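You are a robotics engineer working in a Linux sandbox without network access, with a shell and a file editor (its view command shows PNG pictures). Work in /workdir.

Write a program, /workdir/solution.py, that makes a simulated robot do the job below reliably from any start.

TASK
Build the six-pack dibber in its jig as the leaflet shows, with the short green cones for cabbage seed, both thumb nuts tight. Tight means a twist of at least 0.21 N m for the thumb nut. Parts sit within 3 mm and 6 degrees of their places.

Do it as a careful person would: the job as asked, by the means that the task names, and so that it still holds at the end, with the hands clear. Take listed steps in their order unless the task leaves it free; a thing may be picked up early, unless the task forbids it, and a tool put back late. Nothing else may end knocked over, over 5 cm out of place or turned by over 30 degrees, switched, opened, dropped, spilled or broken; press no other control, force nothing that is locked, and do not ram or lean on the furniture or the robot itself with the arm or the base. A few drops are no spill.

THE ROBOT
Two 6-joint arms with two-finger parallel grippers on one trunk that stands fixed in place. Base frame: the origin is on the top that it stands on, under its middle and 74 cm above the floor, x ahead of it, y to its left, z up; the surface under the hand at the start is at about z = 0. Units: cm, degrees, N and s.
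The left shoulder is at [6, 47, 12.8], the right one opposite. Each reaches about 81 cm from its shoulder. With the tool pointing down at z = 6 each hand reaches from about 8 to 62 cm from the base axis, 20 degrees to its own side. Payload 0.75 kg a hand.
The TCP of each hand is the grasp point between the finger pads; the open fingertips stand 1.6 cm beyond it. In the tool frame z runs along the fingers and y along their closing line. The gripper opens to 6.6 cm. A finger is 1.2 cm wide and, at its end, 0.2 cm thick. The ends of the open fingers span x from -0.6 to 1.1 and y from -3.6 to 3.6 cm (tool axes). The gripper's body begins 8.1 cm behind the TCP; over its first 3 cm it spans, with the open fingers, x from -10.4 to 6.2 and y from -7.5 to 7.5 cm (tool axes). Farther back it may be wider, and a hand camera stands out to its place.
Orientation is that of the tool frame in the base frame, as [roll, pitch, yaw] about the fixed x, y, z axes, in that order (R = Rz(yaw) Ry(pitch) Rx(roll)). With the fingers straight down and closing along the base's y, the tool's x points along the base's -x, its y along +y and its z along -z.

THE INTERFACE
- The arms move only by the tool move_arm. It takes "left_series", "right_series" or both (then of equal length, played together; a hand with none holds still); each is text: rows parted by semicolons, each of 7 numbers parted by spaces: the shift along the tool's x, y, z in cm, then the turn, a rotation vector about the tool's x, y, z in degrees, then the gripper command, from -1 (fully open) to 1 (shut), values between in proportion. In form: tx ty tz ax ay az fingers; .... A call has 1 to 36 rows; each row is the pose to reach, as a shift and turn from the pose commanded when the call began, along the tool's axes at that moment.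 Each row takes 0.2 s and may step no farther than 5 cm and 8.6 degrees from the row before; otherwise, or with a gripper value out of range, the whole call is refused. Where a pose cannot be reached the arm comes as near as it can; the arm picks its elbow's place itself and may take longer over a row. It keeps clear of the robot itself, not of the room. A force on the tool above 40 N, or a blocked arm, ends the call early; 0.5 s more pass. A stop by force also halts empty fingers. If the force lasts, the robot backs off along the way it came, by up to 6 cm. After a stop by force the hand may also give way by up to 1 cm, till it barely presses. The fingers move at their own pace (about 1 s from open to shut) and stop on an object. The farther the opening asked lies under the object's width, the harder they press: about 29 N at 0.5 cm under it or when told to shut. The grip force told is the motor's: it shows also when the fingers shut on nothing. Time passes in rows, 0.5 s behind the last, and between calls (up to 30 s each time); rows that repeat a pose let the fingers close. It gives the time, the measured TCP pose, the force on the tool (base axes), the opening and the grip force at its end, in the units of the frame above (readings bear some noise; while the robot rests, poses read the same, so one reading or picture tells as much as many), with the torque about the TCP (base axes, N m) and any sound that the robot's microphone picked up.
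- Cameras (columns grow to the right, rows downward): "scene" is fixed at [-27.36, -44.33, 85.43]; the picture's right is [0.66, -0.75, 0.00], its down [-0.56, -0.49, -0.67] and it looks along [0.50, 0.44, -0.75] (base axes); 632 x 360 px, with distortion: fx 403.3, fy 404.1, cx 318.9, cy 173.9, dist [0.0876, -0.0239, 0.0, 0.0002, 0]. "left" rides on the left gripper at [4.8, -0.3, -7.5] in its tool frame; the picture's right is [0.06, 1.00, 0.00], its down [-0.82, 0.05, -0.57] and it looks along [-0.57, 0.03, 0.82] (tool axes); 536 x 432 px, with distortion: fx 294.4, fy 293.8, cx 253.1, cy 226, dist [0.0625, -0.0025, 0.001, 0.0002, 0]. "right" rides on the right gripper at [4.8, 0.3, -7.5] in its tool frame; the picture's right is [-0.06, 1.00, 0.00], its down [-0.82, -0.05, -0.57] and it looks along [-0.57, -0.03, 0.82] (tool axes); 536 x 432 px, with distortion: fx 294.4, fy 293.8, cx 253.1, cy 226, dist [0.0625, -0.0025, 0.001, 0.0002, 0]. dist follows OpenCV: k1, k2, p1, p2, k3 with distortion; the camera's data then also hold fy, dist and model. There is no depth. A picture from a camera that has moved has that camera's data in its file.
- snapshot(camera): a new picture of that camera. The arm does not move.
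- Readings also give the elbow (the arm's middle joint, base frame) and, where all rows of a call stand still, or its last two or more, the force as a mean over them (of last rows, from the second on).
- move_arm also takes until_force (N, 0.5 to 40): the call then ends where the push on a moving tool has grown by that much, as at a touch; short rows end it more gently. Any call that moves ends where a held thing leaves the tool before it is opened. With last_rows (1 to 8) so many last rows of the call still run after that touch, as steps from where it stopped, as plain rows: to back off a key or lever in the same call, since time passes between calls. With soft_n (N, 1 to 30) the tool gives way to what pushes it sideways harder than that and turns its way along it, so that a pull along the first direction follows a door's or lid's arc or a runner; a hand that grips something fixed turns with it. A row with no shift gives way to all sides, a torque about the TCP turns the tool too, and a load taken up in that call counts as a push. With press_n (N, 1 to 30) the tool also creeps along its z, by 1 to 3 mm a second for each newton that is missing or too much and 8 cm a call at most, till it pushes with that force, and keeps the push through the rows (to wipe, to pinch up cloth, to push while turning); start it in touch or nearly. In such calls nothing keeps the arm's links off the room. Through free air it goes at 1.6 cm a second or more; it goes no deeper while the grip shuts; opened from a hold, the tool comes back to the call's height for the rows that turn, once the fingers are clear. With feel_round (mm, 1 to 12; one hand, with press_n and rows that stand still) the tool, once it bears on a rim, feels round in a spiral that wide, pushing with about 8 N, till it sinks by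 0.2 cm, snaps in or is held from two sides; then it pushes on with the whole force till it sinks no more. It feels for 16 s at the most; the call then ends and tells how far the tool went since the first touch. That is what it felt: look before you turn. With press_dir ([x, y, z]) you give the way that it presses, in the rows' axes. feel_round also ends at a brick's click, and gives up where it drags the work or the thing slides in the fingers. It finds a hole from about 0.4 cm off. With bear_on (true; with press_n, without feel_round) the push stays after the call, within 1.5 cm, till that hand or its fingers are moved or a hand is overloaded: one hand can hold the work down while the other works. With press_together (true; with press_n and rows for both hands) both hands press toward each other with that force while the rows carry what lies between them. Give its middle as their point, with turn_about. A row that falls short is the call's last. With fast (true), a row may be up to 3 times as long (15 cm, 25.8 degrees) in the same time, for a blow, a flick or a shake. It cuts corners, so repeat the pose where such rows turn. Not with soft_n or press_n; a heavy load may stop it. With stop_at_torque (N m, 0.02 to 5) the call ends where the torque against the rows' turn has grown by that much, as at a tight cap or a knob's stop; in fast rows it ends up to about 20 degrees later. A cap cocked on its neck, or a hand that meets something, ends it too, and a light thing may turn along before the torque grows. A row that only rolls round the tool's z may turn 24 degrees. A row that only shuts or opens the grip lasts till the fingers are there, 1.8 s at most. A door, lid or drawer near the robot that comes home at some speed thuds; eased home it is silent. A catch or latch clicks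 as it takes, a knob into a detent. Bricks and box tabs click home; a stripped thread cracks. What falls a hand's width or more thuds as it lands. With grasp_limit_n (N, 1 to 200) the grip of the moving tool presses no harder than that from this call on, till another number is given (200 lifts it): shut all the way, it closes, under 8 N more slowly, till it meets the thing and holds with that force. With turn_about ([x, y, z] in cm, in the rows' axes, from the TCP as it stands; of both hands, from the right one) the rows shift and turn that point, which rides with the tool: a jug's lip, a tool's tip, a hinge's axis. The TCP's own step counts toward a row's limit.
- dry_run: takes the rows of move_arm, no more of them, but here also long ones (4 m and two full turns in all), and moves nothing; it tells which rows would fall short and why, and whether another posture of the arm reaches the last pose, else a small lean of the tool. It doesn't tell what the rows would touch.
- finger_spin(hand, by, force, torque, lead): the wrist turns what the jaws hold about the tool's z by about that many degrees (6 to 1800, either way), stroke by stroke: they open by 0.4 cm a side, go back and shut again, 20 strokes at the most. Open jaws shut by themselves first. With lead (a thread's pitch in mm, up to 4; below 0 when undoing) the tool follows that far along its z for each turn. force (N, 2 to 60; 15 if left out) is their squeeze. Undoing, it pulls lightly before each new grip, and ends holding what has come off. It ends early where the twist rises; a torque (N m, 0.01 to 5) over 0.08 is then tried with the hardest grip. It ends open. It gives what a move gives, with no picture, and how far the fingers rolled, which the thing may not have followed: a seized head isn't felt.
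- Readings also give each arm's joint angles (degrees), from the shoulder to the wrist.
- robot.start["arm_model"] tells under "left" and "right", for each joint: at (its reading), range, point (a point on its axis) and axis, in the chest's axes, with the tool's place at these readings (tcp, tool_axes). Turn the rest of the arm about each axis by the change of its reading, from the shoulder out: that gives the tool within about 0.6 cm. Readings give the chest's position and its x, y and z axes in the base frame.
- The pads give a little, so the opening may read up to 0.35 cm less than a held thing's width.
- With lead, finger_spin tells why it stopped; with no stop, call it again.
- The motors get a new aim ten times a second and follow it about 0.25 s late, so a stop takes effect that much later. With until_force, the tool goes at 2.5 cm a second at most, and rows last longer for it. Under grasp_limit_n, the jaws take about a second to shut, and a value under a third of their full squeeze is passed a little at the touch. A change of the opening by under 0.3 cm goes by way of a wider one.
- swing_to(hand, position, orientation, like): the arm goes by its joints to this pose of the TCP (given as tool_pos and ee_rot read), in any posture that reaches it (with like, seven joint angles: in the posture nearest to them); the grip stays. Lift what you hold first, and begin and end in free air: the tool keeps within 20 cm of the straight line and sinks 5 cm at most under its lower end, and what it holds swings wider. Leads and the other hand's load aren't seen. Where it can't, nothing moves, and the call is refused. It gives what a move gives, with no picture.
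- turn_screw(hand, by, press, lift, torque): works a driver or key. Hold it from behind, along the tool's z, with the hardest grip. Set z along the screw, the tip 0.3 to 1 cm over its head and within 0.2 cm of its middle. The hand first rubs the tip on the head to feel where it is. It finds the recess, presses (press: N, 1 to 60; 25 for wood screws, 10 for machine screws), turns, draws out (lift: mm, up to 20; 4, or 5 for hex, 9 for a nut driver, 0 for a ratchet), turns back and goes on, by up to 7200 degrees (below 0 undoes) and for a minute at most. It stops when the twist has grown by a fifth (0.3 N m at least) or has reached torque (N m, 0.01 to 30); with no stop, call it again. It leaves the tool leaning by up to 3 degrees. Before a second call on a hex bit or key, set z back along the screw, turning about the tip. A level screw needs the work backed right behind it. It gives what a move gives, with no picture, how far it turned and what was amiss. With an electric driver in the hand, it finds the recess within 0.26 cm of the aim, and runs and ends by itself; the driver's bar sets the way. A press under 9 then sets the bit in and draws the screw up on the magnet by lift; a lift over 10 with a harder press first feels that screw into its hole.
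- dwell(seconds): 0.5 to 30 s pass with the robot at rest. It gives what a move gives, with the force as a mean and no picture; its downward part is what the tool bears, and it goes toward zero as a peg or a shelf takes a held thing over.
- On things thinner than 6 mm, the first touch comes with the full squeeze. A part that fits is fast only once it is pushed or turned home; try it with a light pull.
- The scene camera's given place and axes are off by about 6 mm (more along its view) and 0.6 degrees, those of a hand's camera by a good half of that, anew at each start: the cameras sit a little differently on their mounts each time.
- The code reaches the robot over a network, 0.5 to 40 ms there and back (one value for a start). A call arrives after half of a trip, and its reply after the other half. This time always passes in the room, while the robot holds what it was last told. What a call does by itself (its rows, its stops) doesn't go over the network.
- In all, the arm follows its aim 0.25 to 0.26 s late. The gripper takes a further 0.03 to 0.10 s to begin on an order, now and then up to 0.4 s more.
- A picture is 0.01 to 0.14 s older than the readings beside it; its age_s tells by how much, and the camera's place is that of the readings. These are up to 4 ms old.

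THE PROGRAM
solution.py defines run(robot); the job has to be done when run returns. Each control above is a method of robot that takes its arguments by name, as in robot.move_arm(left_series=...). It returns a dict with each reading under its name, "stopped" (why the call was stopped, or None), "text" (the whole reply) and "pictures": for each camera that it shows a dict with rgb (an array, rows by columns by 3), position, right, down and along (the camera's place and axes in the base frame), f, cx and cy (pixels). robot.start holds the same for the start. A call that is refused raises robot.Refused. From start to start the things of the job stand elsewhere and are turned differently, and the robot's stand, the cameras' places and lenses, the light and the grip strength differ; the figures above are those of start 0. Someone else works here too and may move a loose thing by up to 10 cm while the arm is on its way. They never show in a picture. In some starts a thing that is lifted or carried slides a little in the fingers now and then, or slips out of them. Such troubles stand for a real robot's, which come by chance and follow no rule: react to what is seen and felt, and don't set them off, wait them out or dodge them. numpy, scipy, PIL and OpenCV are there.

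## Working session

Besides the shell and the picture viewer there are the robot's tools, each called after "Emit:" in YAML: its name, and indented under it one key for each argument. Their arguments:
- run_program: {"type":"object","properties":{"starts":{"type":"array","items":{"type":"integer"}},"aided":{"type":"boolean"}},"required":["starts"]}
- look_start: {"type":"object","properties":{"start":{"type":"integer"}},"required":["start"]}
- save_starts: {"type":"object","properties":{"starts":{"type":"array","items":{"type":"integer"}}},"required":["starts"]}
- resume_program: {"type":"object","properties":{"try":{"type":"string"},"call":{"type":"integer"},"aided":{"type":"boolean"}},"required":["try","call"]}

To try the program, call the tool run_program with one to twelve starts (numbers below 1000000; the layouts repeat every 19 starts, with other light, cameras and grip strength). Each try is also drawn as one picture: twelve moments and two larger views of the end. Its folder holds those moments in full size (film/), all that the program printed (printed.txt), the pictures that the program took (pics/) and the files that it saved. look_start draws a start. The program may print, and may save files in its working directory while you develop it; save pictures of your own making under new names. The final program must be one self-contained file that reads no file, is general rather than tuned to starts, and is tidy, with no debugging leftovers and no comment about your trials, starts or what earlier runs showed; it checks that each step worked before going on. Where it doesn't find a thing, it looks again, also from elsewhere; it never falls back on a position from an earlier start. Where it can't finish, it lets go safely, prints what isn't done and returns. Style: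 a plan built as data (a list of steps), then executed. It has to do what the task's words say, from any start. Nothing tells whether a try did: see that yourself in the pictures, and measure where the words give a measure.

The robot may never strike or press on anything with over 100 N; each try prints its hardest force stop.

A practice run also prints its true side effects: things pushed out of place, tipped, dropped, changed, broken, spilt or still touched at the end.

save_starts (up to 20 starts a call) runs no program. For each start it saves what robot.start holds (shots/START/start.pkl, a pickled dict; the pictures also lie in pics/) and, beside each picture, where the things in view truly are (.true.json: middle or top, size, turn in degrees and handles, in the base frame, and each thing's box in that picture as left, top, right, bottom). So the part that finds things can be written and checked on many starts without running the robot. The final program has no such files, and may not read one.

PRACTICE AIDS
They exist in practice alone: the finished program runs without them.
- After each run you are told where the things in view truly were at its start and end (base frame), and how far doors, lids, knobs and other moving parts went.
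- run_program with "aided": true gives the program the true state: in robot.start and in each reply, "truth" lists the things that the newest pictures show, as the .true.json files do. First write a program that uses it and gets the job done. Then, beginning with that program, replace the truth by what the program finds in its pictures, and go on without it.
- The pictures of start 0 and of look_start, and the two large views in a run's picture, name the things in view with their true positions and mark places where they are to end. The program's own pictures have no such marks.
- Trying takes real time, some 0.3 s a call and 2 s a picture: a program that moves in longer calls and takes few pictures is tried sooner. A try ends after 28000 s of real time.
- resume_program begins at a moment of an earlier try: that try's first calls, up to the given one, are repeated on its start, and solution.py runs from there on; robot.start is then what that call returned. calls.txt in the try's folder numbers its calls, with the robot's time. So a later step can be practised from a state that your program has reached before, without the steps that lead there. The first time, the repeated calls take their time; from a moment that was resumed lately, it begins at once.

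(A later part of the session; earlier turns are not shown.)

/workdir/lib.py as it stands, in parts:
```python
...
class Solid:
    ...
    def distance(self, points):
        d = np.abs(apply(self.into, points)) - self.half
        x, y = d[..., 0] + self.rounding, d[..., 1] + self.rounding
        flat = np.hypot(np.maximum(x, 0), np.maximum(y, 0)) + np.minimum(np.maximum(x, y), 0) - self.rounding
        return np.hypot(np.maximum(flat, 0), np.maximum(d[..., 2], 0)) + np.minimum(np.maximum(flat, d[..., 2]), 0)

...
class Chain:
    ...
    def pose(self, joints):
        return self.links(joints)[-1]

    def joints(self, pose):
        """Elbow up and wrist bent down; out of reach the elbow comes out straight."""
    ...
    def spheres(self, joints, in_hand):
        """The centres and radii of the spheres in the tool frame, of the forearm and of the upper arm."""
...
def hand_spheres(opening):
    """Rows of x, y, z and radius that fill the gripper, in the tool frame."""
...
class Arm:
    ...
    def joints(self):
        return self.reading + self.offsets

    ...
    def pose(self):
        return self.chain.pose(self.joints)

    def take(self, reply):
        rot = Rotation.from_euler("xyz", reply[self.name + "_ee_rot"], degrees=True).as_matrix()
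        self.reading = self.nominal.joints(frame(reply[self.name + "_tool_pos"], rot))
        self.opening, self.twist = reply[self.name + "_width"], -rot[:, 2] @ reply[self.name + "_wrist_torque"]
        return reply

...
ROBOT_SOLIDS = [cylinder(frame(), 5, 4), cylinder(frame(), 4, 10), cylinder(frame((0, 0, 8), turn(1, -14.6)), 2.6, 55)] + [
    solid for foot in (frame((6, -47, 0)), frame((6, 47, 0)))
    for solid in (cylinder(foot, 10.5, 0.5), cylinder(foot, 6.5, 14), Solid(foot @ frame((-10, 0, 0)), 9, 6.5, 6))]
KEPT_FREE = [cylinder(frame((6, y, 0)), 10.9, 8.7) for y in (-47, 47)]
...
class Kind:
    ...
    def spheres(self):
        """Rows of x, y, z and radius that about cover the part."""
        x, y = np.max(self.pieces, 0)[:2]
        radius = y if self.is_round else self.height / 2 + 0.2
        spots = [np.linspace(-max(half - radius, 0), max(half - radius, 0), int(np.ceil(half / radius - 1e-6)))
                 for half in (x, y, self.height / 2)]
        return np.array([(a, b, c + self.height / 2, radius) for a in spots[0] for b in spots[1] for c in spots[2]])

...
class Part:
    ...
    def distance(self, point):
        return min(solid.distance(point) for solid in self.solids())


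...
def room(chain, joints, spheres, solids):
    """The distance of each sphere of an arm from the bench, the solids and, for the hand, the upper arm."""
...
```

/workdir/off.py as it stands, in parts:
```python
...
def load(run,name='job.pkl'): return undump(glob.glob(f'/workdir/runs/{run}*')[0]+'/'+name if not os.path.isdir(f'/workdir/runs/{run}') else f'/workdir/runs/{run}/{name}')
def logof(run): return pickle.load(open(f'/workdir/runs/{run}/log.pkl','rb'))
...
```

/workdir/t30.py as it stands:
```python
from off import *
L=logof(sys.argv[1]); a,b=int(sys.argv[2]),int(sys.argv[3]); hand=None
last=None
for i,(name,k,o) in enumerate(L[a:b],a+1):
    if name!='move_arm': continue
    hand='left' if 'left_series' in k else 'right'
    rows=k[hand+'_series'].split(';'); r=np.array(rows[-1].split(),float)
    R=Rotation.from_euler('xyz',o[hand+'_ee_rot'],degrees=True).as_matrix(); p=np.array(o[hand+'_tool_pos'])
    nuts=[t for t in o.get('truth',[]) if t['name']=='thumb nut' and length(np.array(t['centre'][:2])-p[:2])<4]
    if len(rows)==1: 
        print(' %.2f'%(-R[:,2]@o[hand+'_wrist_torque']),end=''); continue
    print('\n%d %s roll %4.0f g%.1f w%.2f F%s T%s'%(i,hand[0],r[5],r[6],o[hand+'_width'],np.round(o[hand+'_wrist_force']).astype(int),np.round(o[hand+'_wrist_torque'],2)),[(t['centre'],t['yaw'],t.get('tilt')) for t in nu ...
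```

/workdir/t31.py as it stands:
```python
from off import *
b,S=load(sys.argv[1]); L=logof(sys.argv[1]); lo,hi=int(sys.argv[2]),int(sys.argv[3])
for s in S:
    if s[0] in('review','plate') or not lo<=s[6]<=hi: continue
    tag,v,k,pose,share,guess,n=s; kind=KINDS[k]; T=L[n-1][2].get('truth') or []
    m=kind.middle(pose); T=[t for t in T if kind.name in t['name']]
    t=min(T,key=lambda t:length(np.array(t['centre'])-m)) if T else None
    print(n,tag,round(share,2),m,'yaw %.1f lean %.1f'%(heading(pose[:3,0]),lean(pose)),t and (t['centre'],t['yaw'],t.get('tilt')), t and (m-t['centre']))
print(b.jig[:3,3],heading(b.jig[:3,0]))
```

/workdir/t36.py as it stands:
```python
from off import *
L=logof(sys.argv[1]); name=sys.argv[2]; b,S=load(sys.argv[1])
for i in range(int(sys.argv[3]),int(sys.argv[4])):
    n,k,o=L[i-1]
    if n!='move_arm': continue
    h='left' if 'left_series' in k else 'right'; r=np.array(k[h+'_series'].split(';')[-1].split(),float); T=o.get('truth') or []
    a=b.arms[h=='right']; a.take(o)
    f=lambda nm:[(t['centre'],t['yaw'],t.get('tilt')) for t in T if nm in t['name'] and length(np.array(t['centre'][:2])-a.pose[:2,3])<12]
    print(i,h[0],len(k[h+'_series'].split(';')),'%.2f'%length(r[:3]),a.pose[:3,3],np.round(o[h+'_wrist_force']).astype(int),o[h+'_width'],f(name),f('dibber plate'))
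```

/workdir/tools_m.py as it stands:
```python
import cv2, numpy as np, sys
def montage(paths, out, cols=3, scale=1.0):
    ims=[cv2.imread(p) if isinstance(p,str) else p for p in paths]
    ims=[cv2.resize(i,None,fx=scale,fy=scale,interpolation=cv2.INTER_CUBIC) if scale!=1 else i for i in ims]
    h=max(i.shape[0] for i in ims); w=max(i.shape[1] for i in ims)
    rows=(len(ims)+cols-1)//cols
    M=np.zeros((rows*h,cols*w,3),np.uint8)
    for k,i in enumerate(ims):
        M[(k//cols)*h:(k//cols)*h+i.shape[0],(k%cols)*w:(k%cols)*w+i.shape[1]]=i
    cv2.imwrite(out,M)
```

View /workdir/v.png

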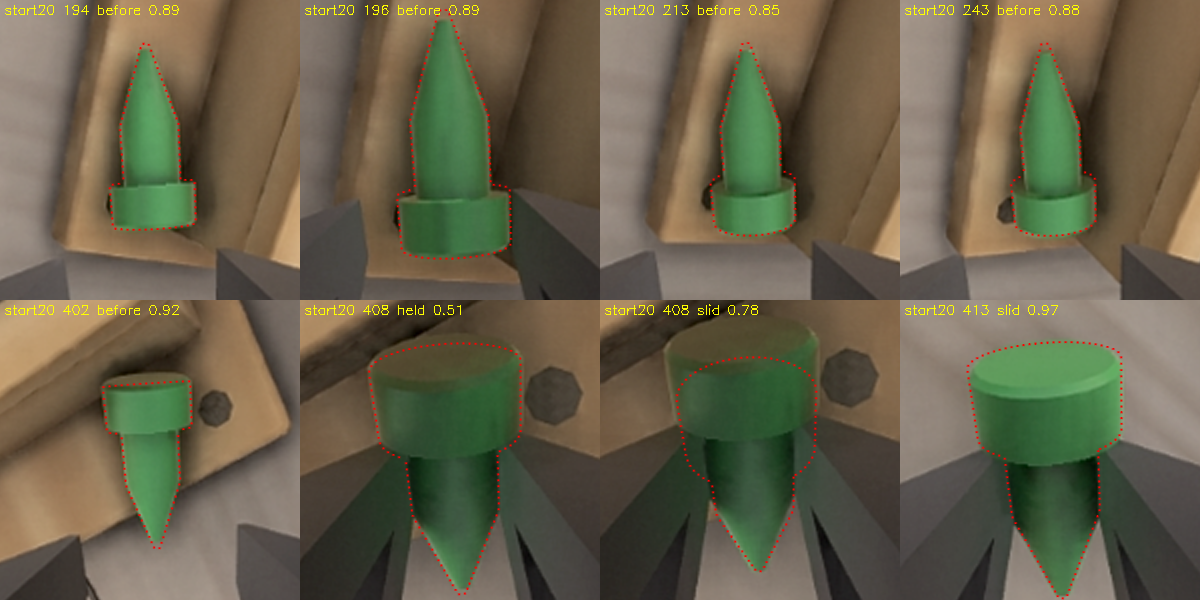

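```bash
cd /workdir; cat > t46.py <<'EOF'
from off import *
for r in sys.argv[1:]:
    L=logof(r); b,S=load(r)
    for i,(n,k,o) in enumerate(L,1):
        t=[l for l in str(o.get('text')).split('\n') if 'out of reach' in l or ('stopped' in l and 'torque grew' not in l)]
        if t:
            h='left' if 'left_series' in k else 'right'; a=b.arms[h=='right']; a.take(o); sp=hand_spheres(a.opening)
            c,rad=a.chain.spheres(a.joints,sp); d=np.array([s.distance(c)-rad for s in ROBOT_SOLIDS+KEPT_FREE]); j=np.unravel_index(d.argmin(),d.shape)
            own=room(a.chain,a.joints,sp,[]); 
            print(r,i,t[0][:230],'\n    ',a.pose[:3,3],a.pose[:3,2],a.joints.round(),'nearest',j[0],'%.1f'%d.min(),c[j[1]],'own/table %.1f'%own.min())
EOF
python t46.py 023_start20 023_start23 023_start32 023_start33 022_start2 022_start3 022_start4 022_start13; sed -n '/^\[376\]/,/^\[406\]/p' runs/023_start23/printed.txt | cut -c1-140;  sed -n '/\[550\]/,/^\[613\]/p' runs/023_start23/printed.txt | cut -c1-140
```

```text
023_start20 423 right hand out of reach, approached as far as the arm can: row 2 (row 2: the arm would meet the robot's body; short by 0.6 cm and 1.0 degrees) 
     [ 6.72 -8.49  2.94] [ 0.55  0.27 -0.79] [107.  15. 120. -51.  51. -69.] nearest 1 -0.1 [-1.01 -5.2  10.71] own/table 1.4
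023_start20 448 right hand out of reach, approached as far as the arm can: row 1 (row 1: the arm would meet the robot's body; short by 1.4 cm and 1.0 degrees) 
     [ 7.96 -7.89  2.05] [ 0.67  0.34 -0.66] [109.  20. 122. -66.  54. 132.] nearest 1 -0.1 [-1.11 -5.43  8.5 ] own/table 0.4
023_start20 1218 right hand out of reach, approached as far as the arm can: row 1 (row 1: the arm can't take that pose from this posture; short by 0.0 cm and 3.0 degrees) 
     [ 29.67 -11.9   15.87] [ 0.   -0.01 -1.  ] [ 56.  13.  86.  -1.  81. -44.] nearest 4 11.1 [ 10.29 -40.66  29.52] own/table 14.3
023_start32 368 stopped in row 7 (right hand): the held thing left the tool; the commanded pose is now the measured one 
     [37.75  1.01 11.69] [-0.1   0.08 -0.99] [ 54.  56.  21.   7. 103. 144.] nearest 4 7.5 [ 16.   -33.41  20.04] own/table 10.1
023_start32 376 right hand out of reach, approached as far as the arm can: row 1 (row 1: joint 5 at its end (1 is at the shoulder); short by 0.6 cm and 2.0 degrees) 
     [ 31.71 -46.54  34.88] [-0.23  0.   -0.97] [  2.  -7.  76.   0. 124.   2.] nearest 4 12.9 [  7.37 -47.23  31.36] own/table 15.3
022_start2 297 right hand out of reach, approached as far as the arm can: row 2 (row 2: the arm would meet the robot's body; short by 0.9 cm and 0.0 degrees) 
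     [ 22.33 -39.06   3.44] [-0.02 -0.09 -1.  ] [ 30. -17. 149.  -5.  51. -49.] nearest 9 1.2 [ 17.21 -39.59   8.79] own/table 1.8
022_start3 287 stopped in row 8 (right hand): the held thing left the tool; the commanded pose is now the measured one 
     [ 36.81 -36.75  20.89] [-0.06  0.06 -1.  ] [ 16.  -5. 100.   4.  87.  55.] nearest 4 12.8 [  8.   -46.62  31.25] own/table 19.3
022_start3 604 stopped in row 6 (right hand): the force on the tool passed its limit at 40 N (the readings are from after the stop); the commanded pose is now the measured one 
     [14.73  2.28 16.64] [ 0.    0.01 -1.  ] [  80.   30.   59.   -0.   90. -134.] nearest 2 6.2 [ 5.49 -2.43 27.58] own/table 15.0
022_start4 265 stopped in row 7 (right hand): the held thing left the tool; the commanded pose is now the measured one 
     [ 16.62 -11.78   7.83] [-0.02 -0.06 -1.  ] [ 73.  11. 106.  -0.  67.  18.] nearest 1 10.6 [11.75 -7.39 17.15] own/table 6.2
022_start4 386 stopped in row 8 (right hand): the held thing left the tool; the commanded pose is now the measured one 
     [ 39.06 -30.58  11.09] [ 0.05 -0.03 -1.  ] [ 28.   5. 107.  -3.  66.  40.] nearest 4 12.2 [ 10.53 -44.67  30.69] own/table 9.5
[376] thumb nut [50.94 -1.28  0.85] 0 right tilt 27 cost 16.1 seat None [14. -2.  0.]
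   before 0.8 [-0.07 -0.04  0.    0.    0.    0.  ]
   before 0.87 [ 0.05 -0.03  0.    0.    0.    0.  ]
   held 0.86 [-0.03 -0.06  0.    0.    0.   -0.  ]
   held 0.49 [ 0.   -0.01 -0.    0.    0.   -0.  ]
  [389] the thumb nut has slid in the fingers
   placed 0.17 [-0.   -0.18 -0.08  0.64  0.4  -0.  ]
  [406] parts leaflet True block [39.3  21.38] [('thumb ', 50.8, -1.3, 0.9, 0)]
Setback in 'start the two thumb nuts': the thumb nut has slid in the fingers
[406] thumb nut [50.83 -1.31  0.89] 0 right tilt -27 cost 16.7 seat None [26.  0.  0.]
  [550] move_arm: stopped in row 16 (right hand): the torque grew by the amount asked; the commanded pose is now the measured one []
  [567] the thumb nut is not in the grip
   placed 0.89 [ 0.01  0.14 -0.85 -0.99 -0.1  -0.  ]
  [580] parts leaflet True block [39.3  21.38] []
Setback in 'run the first thumb nut down': the thumb nut is not in the grip
[580] thumb nut [ 39.91 -12.17  14.8 ] 0 right tilt -13 cost 90.0 seat 0 
   before 0.72 [ 0.02  0.09 -0.    0.    0.    0.  ]
   before 0.82 [-0.02 -0.04 -0.    0.    0.    0.  ]
  [599] turn 6 0.13 w 3.07 z 13.90
  [603] turn 10 0.15 w 3.07 z 13.90
  [607] turn 14 0.13 w 3.07 z 13.90
  [611] turn 18 0.19 w 3.07 z 13.90
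[613] thumb nut [39.81  2.63 15.55] 0 left tilt -13 cost 135.0 seat 1 
```

```bash
cd /workdir; for k in 20 23 33; do echo == $k; grep -E "^\[|down |plate " runs/023_start$k/printed.txt | sed -n '/keeper plate \[/,$p' | cut -c1-90 | head -60; done
```

```text
== 20
[547] keeper plate [ 47.42 -29.28   0.56] 0 right tilt 5 cost 0.4 seat 0 
  [549] plate 1.00 194 [-0.07 -0.03  0.    0.    0.   -0.16]
  [572] down 7.1 lag -0.04
  [574] down 5.1 lag 0.14
  [575] down lag [-0.11  0.04  0.16]
[578] spacer [ 12.46 -15.29   1.95] 0 right tilt 0 cost 0.0 seat 0 
  [580] plate 1.00 167 [-0.01  0.04  0.    0.    0.    0.19]
  [594] down 5.9 lag 0.06
  [596] down 3.9 lag 0.08
  [597] down lag [-0.1   0.12  0.29]
[600] spacer [17.36 -2.27  1.97] 0 left tilt 0 cost 0.0 seat 1 
  [603] plate 1.00 145 [-0.01 -0.07  0.    0.    0.   -0.04]
  [626] down 5.9 lag 0.94
  [634] down 5.9 lag 0.10
  [636] down 3.9 lag 1.63
  [648] down 5.9 lag 0.94
  [656] down 5.9 lag 0.94
  [668] down 5.9 lag -0.32
  [670] down 3.9 lag -0.10
  [671] down lag [0.14 0.11 0.22]
[674] handle [ 37.56 -33.     0.97] 0 right tilt 0 cost 0.0 seat 0 
  [677] plate 1.00 157 [0.04 0.07 0.   0.   0.   0.17]
  [694] down 1.9 lag 0.70
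  [702] down 1.9 lag 0.96
  [707] down 1.9 lag 0.97
  [714] down 1.9 lag 0.98
  [725] down 1.9 lag 0.97
  [733] down 1.9 lag 0.97
  [741] down 1.9 lag -0.03
  [742] down lag [-0.09  0.03  0.2 ]
[745] thumb nut [ 28.58 -42.94   0.87] 0 right tilt 0 cost 0.0 seat 0 
  [747] plate 1.00 167 [-0.02  0.03  0.    0.    0.    0.18]
  [763] down lag [-0.09  0.09 -0.03]
[768] thumb nut [38.36 22.23  0.89] 0 left tilt 0 cost 0.0 seat 1 
  [771] plate 1.00 161 [ 0.04 -0.13  0.    0.    0.   -0.39]
  [787] down lag [ 0.04  0.   -0.04]
[792] thumb nut [ 29.99 -12.3   15.39] 0 right tilt 0 cost 315.0 seat 0 
[913] thumb nut [29.8   2.5  15.32] 0 left tilt 0 cost 330.0 seat 1 
[1069] thumb nut [29.73  2.47 14.8 ] 0 left tilt 0 cost 75.0 seat 1 
[1199] thumb nut [ 29.89 -12.38  14.8 ] 0 right tilt 0 cost 60.0 seat 0 
[1219] thumb nut [29.82  2.58 14.8 ] 0 left tilt 0 cost 60.0 seat 1 
== 23
[231] keeper plate [ 12.76 -17.11   0.61] 0 right tilt 5 cost 0.4 seat 0 
  [233] plate 1.00 185 [0.02 0.02 0.   0.   0.   0.16]
  [253] down 7.1 lag -0.35
  [255] down 5.1 lag -0.05
  [256] down lag [-0.07  0.02  0.41]
[259] spacer [ 33.59 -23.42   1.93] 0 right tilt 0 cost 0.0 seat 0 
  [262] plate 0.99 157 [ 0.08 -0.07  0.    0.    0.   -0.07]
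  [280] down 5.9 lag -0.13
  [282] down 3.9 lag -0.14
  [283] down lag [-0.03  0.08  0.09]
[286] spacer [ 61.41 -29.52   1.96] 0 right tilt -25 cost 0.7 seat 1 
  [288] plate 0.99 165 [-0.02  0.04  0.    0.    0.   -0.04]
  [312] down 5.9 lag -0.04
  [314] down 3.9 lag 0.21
  [315] down lag [0.02 0.04 0.32]
[318] handle [ 30.35 -40.03   0.96] 0 right tilt -10 cost 0.1 seat 0 
  [320] plate 1.00 172 [-0.   -0.02  0.    0.    0.    0.16]
  [347] down 1.9 lag -0.06
  [348] down lag [-0.05 -0.04  0.04]
[351] thumb nut [26.76 -6.76  0.9 ] 0 right tilt 0 cost 0.0 seat 0 
  [353] plate 1.00 159 [-0.03  0.01  0.    0.    0.    0.09]
  [371] down lag [-0.11  0.03 -0.04]
[376] thumb nut [50.94 -1.28  0.85] 0 right tilt 27 cost 16.1 seat None [14. -2.  0.]
[406] thumb nut [50.83 -1.31  0.89] 0 right tilt -27 cost 16.7 seat None [26.  0.  0.]
  [421] down lag [0.   0.07 0.19]
[423] thumb nut [26.   0.   0.9] 0 left tilt -13 cost 1.7 seat 1 
  [426] plate 1.00 168 [-0.04 -0.05  0.    0.    0.   -0.33]
  [445] down lag [-0.02  0.06 -0.09]
[449] thumb nut [ 39.91 -12.17  15.35] 0 right tilt 0 cost 330.0 seat 0 
[580] thumb nut [ 39.91 -12.17  14.8 ] 0 right tilt -13 cost 90.0 seat 0 
[613] thumb nut [39.81  2.63 15.55] 0 left tilt -13 cost 135.0 seat 1 
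[816] thumb nut [39.82  2.69 14.93] 0 left tilt -13 cost 90.0 seat 1 
[924] thumb nut [ 39.88 -12.2   14.8 ] 0 right tilt 0 cost 60.0 seat 0 
[957] thumb nut [39.76  2.73 14.88] 0 left tilt -13 cost 75.0 seat 1 
== 33
[227] keeper plate [ 11.96 -31.31   0.61] 0 right tilt 5 cost 0.0 seat 0 
  [230] plate 1.00 180 [-0.06 -0.03  0.    0.    0.   -0.18]
  [249] down 7.1 lag 0.42
  [251] down 5.1 lag -0.04
  [252] down lag [0.04 0.11 0.25]
[255] spacer [ 34.2  -23.31   1.92] 0 right tilt 0 cost 0.0 seat 0 
  [257] plate 1.00 167 [ 0.03 -0.01  0.    0.    0.   -0.16]
  [280] down 5.9 lag 0.02
  [282] down 3.9 lag -0.08
  [283] down lag [0.07 0.23 0.21]
[286] spacer [ 45.72 -27.98   1.92] 0 right tilt -5 cost 0.0 seat 1 
  [288] plate 1.00 154 [-0.03  0.01  0.    0.    0.    0.02]
  [307] down 5.9 lag 0.23
  [309] down 3.9 lag 1.68
  [322] down 5.9 lag 0.97
  [335] down 5.9 lag 0.95
  [341] down 5.9 lag -0.04
  [343] down 3.9 lag -0.33
  [344] down lag [-0.03  0.03  0.24]
[347] handle [ 28.22 -30.91   0.99] 0 right tilt 0 cost 0.0 seat 0 
  [349] plate 1.00 150 [ 0.08 -0.02  0.    0.    0.   -0.1 ]
  [366] down 1.9 lag -0.06
  [367] down lag [0.14 0.08 0.38]
[370] thumb nut [ 35.96 -15.81   0.85] 0 right tilt 0 cost 0.0 seat 0 
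  [372] plate 1.00 153 [ 0.04 -0.02  0.    0.    0.    0.23]
  [388] down lag [-0.02  0.07 -0.09]
[393] thumb nut [  5.19 -11.18   0.91] 0 right tilt 0 cost 0.3 seat 1 
  [396] plate 1.00 175 [ 0.06 -0.05  0.    0.    0.    0.21]
  [412] down lag [-0.12  0.01 -0.04]
[417] thumb nut [ 24.91 -12.28  15.38] 0 right tilt 0 cost 330.0 seat 0 
[524] thumb nut [24.89  2.52 15.4 ] 0 left tilt 0 cost 315.0 seat 1 
[638] thumb nut [24.91  2.49 14.8 ] 0 left tilt 0 cost 60.0 seat 1 
[762] thumb nut [ 24.87 -12.3   14.8 ] 0 right tilt 0 cost 60.0 seat 0 
[779] thumb nut [24.82  2.4  14.8 ] 0 right tilt 0 cost 75.0 seat 1 
```

```bash
cd /workdir; grep -n -B8 -A12 "held thing left" runs/022_start3/printed.txt | cut -c1-200 | head -50; python t36.py 022_start3 keeper 282 290 | cut -c1-150; python t36.py 022_start4 keeper 260 268 | cut -c1-150; python t36.py 022_start4 handle 380 390 | cut -c1-150
```

```text
86-  [260] down 7.1 lag 1.01
87-  [261] the keeper plate does not go into its place
88-  [278] parts leaflet True block [12.96 22.03] [('spacer', 1.5, -13.2, 2.0, 0), ('spacer', -7.2, -8.5, 2.0, 0), ('handle', 13.1, -32.4, 1.0, 0), ('thumb ', 24.9, -19.5, 0.8, 0), ('thumb ', 25.3, 3.
89-Setback in 'lay the keeper plate on the cones': the keeper plate does not go into its place
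90-[278] keeper plate [ 36.48 -36.49   0.46] 0 right tilt 5 cost 2.4 seat 0 
91-   before 1.0 [-0.01  0.02  0.    0.    0.   -0.06]
92-   held 0.99 [0.1  0.1  0.   0.   0.   0.42]
93-   held 1.0 [-0.  0. -0. -0. -0.  0.]
94:  [287] move_arm: stopped in row 8 (right hand): the held thing left the tool; the commanded pose is now the measured one []
95:  [287] stopped in row 8 (right hand): the held thing left the tool; the commanded pose is now the measured one
96-  [301] parts leaflet True block [12.96 22.03] [('spacer', 1.5, -13.2, 2.0, 0), ('spacer', -7.2, -8.5, 2.0, 0), ('handle', 13.1, -32.4, 1.0, 0), ('thumb ', 24.9, -19.5, 0.8, 0), ('thumb ', 25.3, 3.
97:Setback in 'lay the keeper plate on the cones': stopped in row 8 (right hand): the held thing left the tool; the commanded pose is now the measured one
98-[301] keeper plate [ 36.83 -35.89   0.45] 0 right tilt 10 cost 2.9 seat 0 
99-   before 0.99 [ 0.02  0.01  0.    0.    0.   -0.02]
100-   held 0.99 [-0.1   0.11  0.   -0.   -0.    0.13]
101-   held 0.98 [ 0.   -0.01 -0.    0.    0.   -0.07]
102-   held 1.0 [-0.03  0.    0.   -0.   -0.    0.  ]
103-   held 0.93 [-0.02  0.   -0.    0.    0.   -0.03]
104-  [321] down 7.1 lag 0.05
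105-   held 1.0 [ 0.02 -0.   -0.    0.    0.    0.07]
106-  [323] down 0.2 lag 0.12
107-   placed 0.94 [-0.02 -0.04 -0.16  0.05 -0.06  0.21]
108-[326] spacer [  1.51 -13.21   1.98] 0 right tilt 0 cost 0.0 seat 1 
109-   before 1.0 [-0.01  0.01  0.    0.    0.    0.  ]
282 r 5 2.32 [ 36.79 -36.72   1.73] [2 0 7] 6.61 [([36.5, -36.6, 0.6], -39.0, 0)] []
283 r 2 0.00 [ 36.71 -36.9    1.7 ] [-2 -2 10] 5.54 [([36.4, -36.7, 0.6], -39.0, 0)] []
285 r 6 4.14 [ 36.64 -36.83   4.6 ] [ 1  0 -8] 5.54 [([36.3, -36.6, 3.5], -39.0, 0)] []
287 r 35 40.99 [ 36.81 -36.75  20.89] [3 2 3] 0.0 [([36.8, -36.0, 0.6], -40.0, 0)] []
288 r 2 0.00 [ 36.74 -36.79  20.83] [0 0 0] 6.61 [([36.8, -36.0, 0.6], -40.0, 0)] []
289 r 9 5.62 [ 36.97 -36.77  26.11] [-8 -1 -6] 6.61 [([36.8, -36.0, 0.6], -40.0, 0)] []
260 r 3 0.40 [ 12.72 -16.73   1.94] [ 0  8 -2] 6.59 [([12.9, -17.1, 0.6], -95.0, 0)] []
261 r 2 0.00 [ 12.75 -16.74   1.93] [1 6 0] 5.54 [([12.8, -17.1, 0.6], -95.0, 0)] []
263 r 6 3.38 [ 12.76 -16.75   5.01] [ 1  2 -7] 5.54 [([12.9, -17.1, 3.7], -95.0, 0)] []
265 r 31 31.67 [ 16.62 -11.78   7.83] [ 3  8 -1] 0.0 [([13.3, -16.3, 0.6], -101.0, 0)] []
266 r 2 0.00 [ 16.6  -11.81   7.83] [-1 -1  0] 6.59 [([13.3, -16.3, 0.6], -101.0, 0)] []
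267 r 9 6.42 [ 16.63 -11.76  13.84] [ 0  1 -5] 6.59 [([13.3, -16.3, 0.6], -101.0, 0)] []
380 r 3 1.37 [ 30.48 -40.19   2.3 ] [ 0  0 -6] 3.43 [([30.3, -40.2, 1.0], 131.0, 0)] []
381 r 3 1.27 [ 30.37 -40.27   1.89] [2 0 8] 3.43 [([30.3, -40.2, 1.0], 131.0, 0)] []
382 r 2 0.00 [ 30.4  -40.23   1.89] [0 0 5] 2.3 [([30.2, -40.2, 1.0], 131.0, 0)] []
384 r 6 3.90 [ 30.46 -40.19   5.  ] [ 1  0 -7] 2.3 [([30.3, -40.2, 4.1], 131.0, 0)] []
386 r 25 38.49 [ 39.06 -30.58  11.09] [8 4 1] 0.0 [([34.2, -36.4, 1.0], 151.0, 0)] []
387 r 2 0.00 [ 39.   -30.61  11.06] [0 0 0] 3.39 [([34.2, -36.4, 1.0], 151.0, 0)] []
388 r 9 6.40 [ 38.97 -30.61  17.05] [ 2  1 -4] 3.39 [([34.2, -36.4, 1.0], 151.0, 0)] []
```

```bash
cd /workdir; python t36.py 023_start20 spacer 616 672 | cut -c1-200 | sed 's/\[(\[29.9, -12.[0-9], 9.9\], -\?[0-9.]*, 0), //'; python t31.py 023_start20 616 672
```

```text
616 l 3 0.61 [29.69  2.21 18.96] [ 2 -3  4] 1.85 [([30.0, 2.2, 17.4], 159.0, 0)] [([30.0, -5.1, 9.7], -90.0, 0)]
617 l 3 0.42 [29.55  2.09 18.9 ] [-1  0  0] 1.85 [([29.9, 2.1, 17.4], 159.0, 0)] [([30.0, -5.1, 9.7], -90.0, 0)]
618 l 3 0.95 [29.62  2.19 18.88] [  8 -15   3] 1.85 [([30.0, 2.2, 17.3], 159.0, 0)] [([30.0, -5.1, 9.7], -90.0, 0)]
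619 l 3 0.13 [29.55  2.16 18.9 ] [  9 -17   4] 1.85 [([29.9, 2.1, 17.4], 159.0, 0)] [([30.0, -5.1, 9.7], -90.0, 0)]
620 l 3 0.56 [29.75  2.07 19.17] [ 0  2 -5] 1.85 [([30.1, 2.0, 17.6], 159.0, 1)] [([30.0, -5.1, 9.7], -90.0, 0)]
621 l 3 0.73 [29.54  2.23 18.88] [  6 -15   3] 1.85 [([29.9, 2.2, 17.4], 159.0, 0)] [([30.0, -5.1, 9.7], -90.0, 0)]
622 l 3 0.35 [29.47  2.24 19.06] [-1  2 -4] 1.85 [([29.8, 2.2, 17.5], 159.0, 0)] [([30.0, -5.1, 9.7], -90.0, 0)]
623 l 3 0.88 [29.71  2.1  19.11] [-3  3 -1] 1.85 [([30.1, 2.1, 17.6], 159.0, 1)] [([30.0, -5.1, 9.7], -90.0, 0)]
624 l 3 0.25 [29.62  2.21 19.15] [-4  6 -2] 1.85 [([30.0, 2.2, 17.6], 159.0, 0)] [([30.0, -5.1, 9.7], -90.0, 0)]
625 l 7 0.92 [29.6   2.2  18.32] [  6 -11  10] 1.85 [([29.9, 2.1, 16.8], 159.0, 1)] [([30.0, -5.1, 9.7], -90.0, 0)]
627 l 3 0.86 [29.61  2.19 19.07] [-7 13 -7] 1.85 [([29.9, 2.2, 17.5], 159.0, 0)] [([30.0, -5.1, 9.7], -90.0, 0)]
629 l 3 0.81 [29.61  2.2  18.64] [  6 -13   2] 1.85 [([29.9, 2.2, 17.1], 159.0, 0)] [([30.0, -5.1, 9.7], -90.0, 0)]
630 l 3 0.62 [29.62  2.29 19.11] [ 0  1 -5] 1.85 [([30.0, 2.3, 17.6], 159.0, 0)] [([30.0, -5.1, 9.7], -90.0, 0)]
631 l 3 0.53 [29.58  2.22 18.83] [  9 -16   4] 1.85 [([29.9, 2.2, 17.3], 159.0, 0)] [([30.0, -5.1, 9.7], -90.0, 0)]
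632 l 3 0.20 [29.55  2.26 18.93] [ 0  2 -4] 1.85 [([29.9, 2.2, 17.4], 159.0, 0)] [([30.0, -5.1, 9.7], -90.0, 0)]
633 l 6 1.63 [29.61  2.27 17.49] [  8 -15   4] 1.85 [([30.0, 2.2, 16.0], 159.0, 0)] [([30.0, -5.1, 9.7], -90.0, 0)]
635 l 8 2.33 [29.56  2.26 17.  ] [-1  3  9] 1.85 [([29.9, 2.2, 15.5], 161.0, 1)] [([30.0, -5.1, 9.7], -90.0, 0)]
637 l 4 3.16 [29.57  2.39 19.22] [-7 13 -6] 1.85 [([29.9, 2.4, 17.7], 161.0, 2)] [([30.0, -5.1, 9.7], -90.0, 0)]
639 l 3 0.37 [29.63  2.1  19.12] [-6 12 -5] 1.85 [([30.0, 2.1, 17.6], 161.0, 2)] [([30.0, -5.1, 9.7], -90.0, 0)]
640 l 3 0.18 [29.67  1.98 19.01] [-7 14 -6] 1.85 [([30.0, 2.0, 17.5], 161.0, 2)] [([30.0, -5.1, 9.7], -90.0, 0)]
641 l 3 0.87 [29.69  2.03 19.03] [  6 -10   1] 1.85 [([30.0, 2.0, 17.5], 161.0, 2)] [([30.0, -5.1, 9.7], -90.0, 0)]
642 l 3 0.10 [29.65  2.11 18.72] [  9 -18   4] 1.85 [([30.0, 2.1, 17.2], 161.0, 2)] [([30.0, -5.1, 9.7], -90.0, 0)]
643 l 3 0.27 [29.61  2.17 18.95] [-2  4 -6] 1.85 [([30.0, 2.2, 17.4], 161.0, 2)] [([30.0, -5.1, 9.7], -90.0, 0)]
644 l 3 0.86 [29.66  2.1  19.18] [-7 14 -6] 1.85 [([30.0, 2.1, 17.7], 161.0, 2)] [([30.0, -5.1, 9.7], -90.0, 0)]
645 l 3 0.53 [29.72  2.1  18.71] [  9 -17   4] 1.85 [([30.1, 2.1, 17.2], 161.0, 2)] [([30.0, -5.1, 9.7], -90.0, 0)]
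646 l 3 0.80 [29.66  2.16 19.  ] [ 3 -6 -1] 1.85 [([30.0, 2.2, 17.5], 161.0, 2)] [([30.0, -5.1, 9.7], -90.0, 0)]
647 l 7 2.05 [29.61  2.08 18.32] [  5 -12   9] 1.85 [([30.0, 2.1, 16.8], 161.0, 1)] [([30.0, -5.1, 9.7], -90.0, 0)]
649 l 3 0.87 [29.63  2.11 19.13] [-7 13 -6] 1.85 [([30.0, 2.1, 17.6], 161.0, 2)] [([30.0, -5.1, 9.7], -90.0, 0)]
651 l 3 0.56 [29.66  2.35 18.94] [ 3 -8  3] 1.85 [([30.0, 2.4, 17.4], 161.0, 2)] [([30.0, -5.1, 9.7], -90.0, 0)]
652 l 3 0.86 [29.71  2.37 18.88] [  6 -12   2] 1.85 [([30.1, 2.4, 17.3], 161.0, 2)] [([30.0, -5.1, 9.7], -90.0, 0)]
653 l 3 0.53 [29.82  2.36 19.35] [-2  2 -5] 1.85 [([30.1, 2.3, 17.8], 161.0, 2)] [([30.0, -5.1, 9.7], -90.0, 0)]
654 l 3 0.96 [29.84  2.39 18.92] [  7 -13   4] 1.85 [([30.2, 2.4, 17.4], 161.0, 2)] [([30.0, -5.1, 9.7], -90.0, 0)]
655 l 6 1.24 [29.85  2.37 18.32] [  6 -12  10] 1.85 [([30.2, 2.4, 16.8], 161.0, 2)] [([30.0, -5.1, 9.7], -90.0, 0)]
657 l 3 0.85 [29.8   2.43 19.02] [-7 13 -6] 1.85 [([30.2, 2.4, 17.5], 161.0, 2)] [([30.0, -5.1, 9.7], -90.0, 0)]
659 l 3 0.41 [29.54  2.24 19.06] [-2  7 -2] 1.85 [([29.9, 2.2, 17.6], 161.0, 2)] [([30.0, -5.1, 9.7], -90.0, 0)]
660 l 3 0.52 [29.48  2.31 18.79] [ 2 -3  2] 1.85 [([29.8, 2.3, 17.3], 161.0, 2)] [([30.0, -5.1, 9.7], -90.0, 0)]
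661 l 3 1.09 [29.54  2.13 19.47] [ 4 -8  4] 1.85 [([29.9, 2.1, 18.0], 161.0, 2)] [([30.0, -5.1, 9.7], -90.0, 0)]
662 l 3 0.24 [29.49  2.26 18.9 ] [  8 -14   4] 1.85 [([29.8, 2.3, 17.4], 161.0, 2)] [([30.0, -5.1, 9.7], -90.0, 0)]
663 l 3 0.56 [29.38  2.25 19.05] [ 2 -2 -4] 1.85 [([29.7, 2.2, 17.5], 161.0, 2)] [([30.0, -5.1, 9.7], -90.0, 0)]
664 l 3 0.60 [29.44  2.17 18.8 ] [  6 -14   4] 1.85 [([29.8, 2.2, 17.3], 161.0, 2)] [([30.0, -5.1, 9.7], -90.0, 0)]
665 l 3 0.46 [29.51  2.29 19.26] [-2  6 -7] 1.85 [([29.9, 2.3, 17.7], 161.0, 2)] [([30.0, -5.1, 9.7], -90.0, 0)]
666 l 3 0.71 [29.46  2.2  18.91] [  5 -10   5] 1.85 [([29.8, 2.2, 17.4], 161.0, 2)] [([30.0, -5.1, 9.7], -90.0, 0)]
667 l 6 1.27 [29.53  2.24 17.07] [  8 -16   4] 1.85 [([29.9, 2.2, 15.5], 161.0, 2)] [([30.0, -5.1, 9.7], -90.0, 0)]
669 l 7 2.00 [29.57  2.26 15.29] [  7 -12   3] 1.85 [([29.9, 2.3, 13.8], 161.0, 2)] [([30.0, -5.1, 9.7], -90.0, 0)]
671 l 12 4.92 [29.61  2.3  11.71] [1 0 4] 1.85 [([30.0, 2.3, 10.2], 161.0, 2)] [([30.0, -5.1, 9.7], -90.0, 0)]
626 held 0.9 [29.72  2.38 16.75] yaw -119.2 lean 1.3 ([29.9, 2.1, 16.8], 159.0, 1) [-0.18  0.28 -0.05]
628 held 0.95 [29.73  2.41 17.47] yaw -119.2 lean 0.1 ([29.9, 2.2, 17.5], 159.0, 0) [-0.17  0.21 -0.03]
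634 held 0.9 [29.71  2.49 15.9 ] yaw -119.1 lean 0.4 ([30.0, 2.2, 16.0], 159.0, 0) [-0.29  0.29 -0.1 ]
636 held 0.95 [29.7   2.33 15.42] yaw -119.2 lean 2.0 ([29.9, 2.2, 15.5], 161.0, 1) [-0.2   0.13 -0.08]
638 held 0.95 [29.66  2.54 17.59] yaw -119.1 lean 0.3 ([29.9, 2.4, 17.7], 161.0, 2) [-0.24  0.14 -0.11]
648 held 0.95 [29.7   2.2  16.73] yaw -119.2 lean 1.3 ([30.0, 2.1, 16.8], 161.0, 1) [-0.3   0.1  -0.07]
650 held 0.95 [29.74  2.26 17.53] yaw -119.2 lean 0.6 ([30.0, 2.1, 17.6], 161.0, 2) [-0.26  0.16 -0.07]
656 held 0.95 [29.95  2.49 16.75] yaw -119.2 lean 1.0 ([30.2, 2.4, 16.8], 161.0, 2) [-0.25  0.09 -0.05]
658 held 0.95 [29.88  2.58 17.45] yaw -119.2 lean 0.3 ([30.2, 2.4, 17.5], 161.0, 2) [-0.32  0.18 -0.05]
668 held 0.93 [29.6   2.38 15.48] yaw -119.2 lean 0.1 ([29.9, 2.2, 15.5], 161.0, 2) [-0.3   0.18 -0.02]
670 held 0.95 [29.67  2.42 13.72] yaw -119.0 lean 0.2 ([29.9, 2.3, 13.8], 161.0, 2) [-0.23  0.12 -0.08]
[29.9 -4.9  0. ] 90.72323938272542
```

```bash
cd /workdir; python t30.py 023_start23 520 570 | cut -c1-190; echo; python t30.py 023_start33 762 803 | cut -c1-190
```

```text
 0.06 0.02
523 r roll   84 g1.0 w3.00 F[8 8 2] T[-0.23 -0.02  0.06] [([40.0, -12.3, 14.8], -44.0, 0)] tw 0.06 0.03 0.01 0.06
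527 r roll   -0 g-0.4 w4.51 F[ 0 -1  0] T[ 0.11  0.   -0.01] [([40.0, -12.3, 14.8], -45.0, 0)] tw -0.01
528 r roll -175 g-0.4 w4.51 F[1 1 2] T[-0.12  0.22 -0.04] [([40.0, -12.3, 14.8], -45.0, 0)] tw -0.04
529 r roll -155 g-0.4 w4.51 F[ 6  6 -1] T[ 0.01 -0.12  0.  ] [([40.0, -12.3, 14.8], -45.0, 0)] tw -0.00
530 r roll    0 g-0.4 w4.51 F[ 2  1 -3] T[ 0.14 -0.03 -0.02] [([40.0, -12.3, 14.8], -45.0, 0)] tw -0.02
531 r roll   -0 g-0.4 w4.51 F[8 6 3] T[-0.18  0.16 -0.01] [([40.0, -12.3, 14.8], -45.0, 0)] tw -0.01
532 r roll   -0 g-0.4 w4.51 F[ 2  2 -1] T[-0.18  0.11 -0.05] [([40.0, -12.3, 14.8], -45.0, 0)] tw -0.05
533 r roll    0 g-0.4 w4.51 F[-8 -8 -3] T[ 0.27 -0.08  0.  ] [([40.0, -12.3, 14.8], -45.0, 0)] tw -0.00 0.04 -0.00 0.01
537 r roll   -0 g1.0 w3.00 F[-1 -2  2] T[0.04 0.05 0.04] [([40.0, -12.4, 14.8], -45.0, 0)] tw 0.04
538 r roll    6 g1.0 w3.00 F[-7 -8  0] T[ 0.13 -0.38  0.06] [([40.0, -12.4, 14.8], -50.0, 0)] tw 0.05 0.04 0.04 0.10
542 r roll  120 g1.0 w3.00 F[-5 -6  1] T[0.04 0.09 0.09] [([40.0, -12.3, 14.8], -170.0, 0)] tw 0.09 0.04 0.07 0.06
546 r roll  120 g1.0 w3.00 F[11 11  4] T[-0.46  0.25  0.06] [([40.0, -12.3, 14.7], 70.0, 0)] tw 0.07 0.10 0.08 0.11
550 r roll   84 g1.0 w3.00 F[-2 -1  1] T[ 0.13 -0.01 -0.13] [([39.9, -12.3, 14.7], -12.0, 0)] tw -0.13
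551 r roll    0 g-0.4 w4.51 F[-1 -2 -1] T[ 0.13 -0.04 -0.02] [([39.9, -12.3, 14.7], -12.0, 0)] tw -0.02
553 r roll -174 g-0.4 w4.51 F[2 3 2] T[-0.16  0.24  0.03] [([39.9, -12.3, 14.7], -12.0, 0)] tw 0.03
554 r roll -154 g-0.4 w4.51 F[13 11  5] T[-0.04  0.24 -0.14] [([37.0, -12.4, 15.5], -12.0, 17)] tw -0.14
555 r roll   -0 g-0.4 w4.51 F[-4 -6 -1] T[ 0.31 -0.1  -0.1 ] [([37.0, -12.4, 15.5], -12.0, 17)] tw -0.11
556 r roll   -0 g-0.4 w4.51 F[6 6 6] T[ 0.3  -0.18 -0.09] [([37.0, -12.4, 15.5], -12.0, 17)] tw -0.10
557 r roll   -0 g-0.4 w4.51 F[11  9  9] T[ 0.23  0.22 -0.13] [([36.9, -12.4, 15.5], -12.0, 18)] tw -0.13
558 r roll   -0 g-0.4 w4.51 F[11  8 14] T[ 0.12  0.26 -0.13] [([36.9, -12.4, 15.5], -12.0, 18)] tw -0.13
559 r roll   -0 g-0.4 w4.51 F[13  8 15] T[ 0.13  0.33 -0.15] [([36.9, -12.4, 15.5], -12.0, 18)] tw -0.15
560 r roll   -0 g-0.4 w4.51 F[ 1 -1  8] T[ 0.37 -0.11 -0.1 ] [([36.5, -12.4, 15.5], -12.0, 20)] tw -0.10
561 r roll   -0 g-0.4 w4.48 F[ 7  2 13] T[ 0.07  0.4  -0.11] [([36.7, -12.4, 15.5], -12.0, 19)] tw -0.10
562 r roll    0 g-0.4 w4.48 F[5 0 7] T[ 0.26 -0.08 -0.02] [([36.7, -12.4, 15.5], -12.0, 19)] tw -0.03
563 r roll    0 g-0.4 w4.48 F[-2 -8  4] T[ 0.22 -0.05  0.01] [([36.5, -12.4, 15.5], -12.0, 20)] tw 0.01 -0.04 -0.02 -0.00
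567 r roll   -0 g1.0 w0.00 F[2 3 5] T[-0.04  0.16 -0.04] [([36.6, -12.5, 15.5], -15.0, 20)] tw -0.04
568 r roll   -0 g-0.4 w4.51 F[5 1 3] T[-0.23  0.11 -0.01] [([36.5, -12.3, 15.5], -18.0, 20)] tw -0.01
569 r roll    0 g-0.4 w4.55 F[-8 -9 -5] T[ 0.16 -0.19 -0.07] [([39.9, -12.4, 14.7], -19.0, 0)] tw -0.07
570 r roll    6 g-1.0 w6.59 F[-1 -6 -3] T[0.   0.08 0.05] [] tw 0.05


763 l roll  -88 g-0.4 w4.51 F[ 6 -1  5] T[-0.05 -0.26 -0.01] [] tw -0.00
764 r roll -121 g-0.4 w4.51 F[-4 -8 -4] T[-0.25  0.08 -0.02] [([24.9, -12.4, 14.8], 170.0, 0)] tw -0.01
766 r roll   -1 g-0.4 w4.51 F[1 2 3] T[-0.2   0.15  0.  ] [([24.9, -12.4, 14.8], 170.0, 0)] tw 0.01
768 r roll    0 g-0.4 w4.51 F[1 2 5] T[-0.28  0.06 -0.01] [([24.9, -12.4, 14.8], 170.0, 0)] tw 0.00
769 r roll    0 g-0.4 w4.51 F[ 6 11  1] T[-0.22  0.16 -0.03] [([24.9, -12.4, 14.8], 170.0, 0)] tw -0.02 -0.03 -0.03 -0.04
773 r roll   -0 g1.0 w3.04 F[2 7 0] T[-0.22  0.08 -0.01] [([24.9, -12.4, 14.8], 170.0, 0)] tw -0.00
774 r roll    6 g1.0 w3.04 F[ -4 -10   0] T[ 0.2  -0.17  0.59] [([24.9, -12.4, 14.8], 169.0, 0)] tw 0.58 0.56 0.52 0.49
778 r roll   -0 g-0.4 w4.56 F[-4 -6 -2] T[-0.11 -0.02  0.03] [([24.9, -12.4, 14.8], 169.0, 0)] tw 0.03
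779 r roll    0 g-0.4 w4.56 F[ 0 -1 -6] T[ 0.26 -0.07  0.01] [([24.9, -12.4, 14.8], 169.0, 0)] tw 0.00
780 r roll  -20 g-0.4 w4.56 F[-2 -6 -1] T[ 0.25 -0.11  0.02] [([25.1, 2.4, 14.8], 82.0, 0)] tw 0.01
782 r roll   -0 g-0.4 w4.56 F[ 6 16  3] T[-0.14  0.    0.01] [([25.1, 2.4, 14.8], 82.0, 0)] tw 0.01
783 r roll   -0 g-0.4 w4.56 F[ 1  3 -3] T[-0.06  0.02  0.02] [([25.1, 2.4, 14.8], 82.0, 0)] tw 0.02
785 r roll   -0 g-0.4 w4.56 F[ 6 20  4] T[-0.26  0.05 -0.04] [([25.1, 2.4, 14.8], 82.0, 0)] tw -0.03
786 r roll    0 g-0.4 w4.56 F[ 6 16  3] T[-0.08  0.03 -0.01] [([25.1, 2.4, 14.8], 82.0, 0)] tw -0.01
787 r roll   -0 g-0.4 w4.56 F[ 0  3 -4] T[ 0.22 -0.11 -0.01] [([25.1, 2.4, 14.8], 82.0, 0)] tw -0.02
788 r roll    0 g-0.4 w4.56 F[-4 -9 -4] T[-0.02  0.08 -0.02] [([25.1, 2.4, 14.8], 82.0, 0)] tw -0.02
789 r roll    0 g-0.4 w4.56 F[2 6 4] T[-0.27  0.    0.01] [([25.1, 2.4, 14.8], 82.0, 0)] tw 0.02 -0.02 0.01 0.02
793 r roll   -0 g1.0 w3.04 F[3 9 7] T[-0.37  0.21 -0.01] [([25.1, 2.4, 14.8], 82.0, 0)] tw 0.00
794 r roll    6 g1.0 w3.03 F[ -5 -16   0] T[ 0.31 -0.1   0.19] [([25.1, 2.4, 14.8], 82.0, 0)] tw 0.18 0.21 0.18 0.16
798 r roll   14 g1.0 w3.04 F[ -3 -14  -2] T[ 0.25 -0.25  0.66] [([25.1, 2.4, 14.8], 82.0, 0)] tw 0.65 0.64 0.62 0.61
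802 r roll   -0 g-0.4 w4.54 F[-2 -8 -3] T[-0.15 -0.04 -0.03] [([25.0, 2.5, 14.8], 82.0, 0)] tw -0.03
803 r roll    1 g-0.4 w4.54 F[ 0 -3 -6] T[ 0.28 -0.08  0.01] [([25.0, 2.5, 14.8], 82.0, 0)] tw 0.00
```

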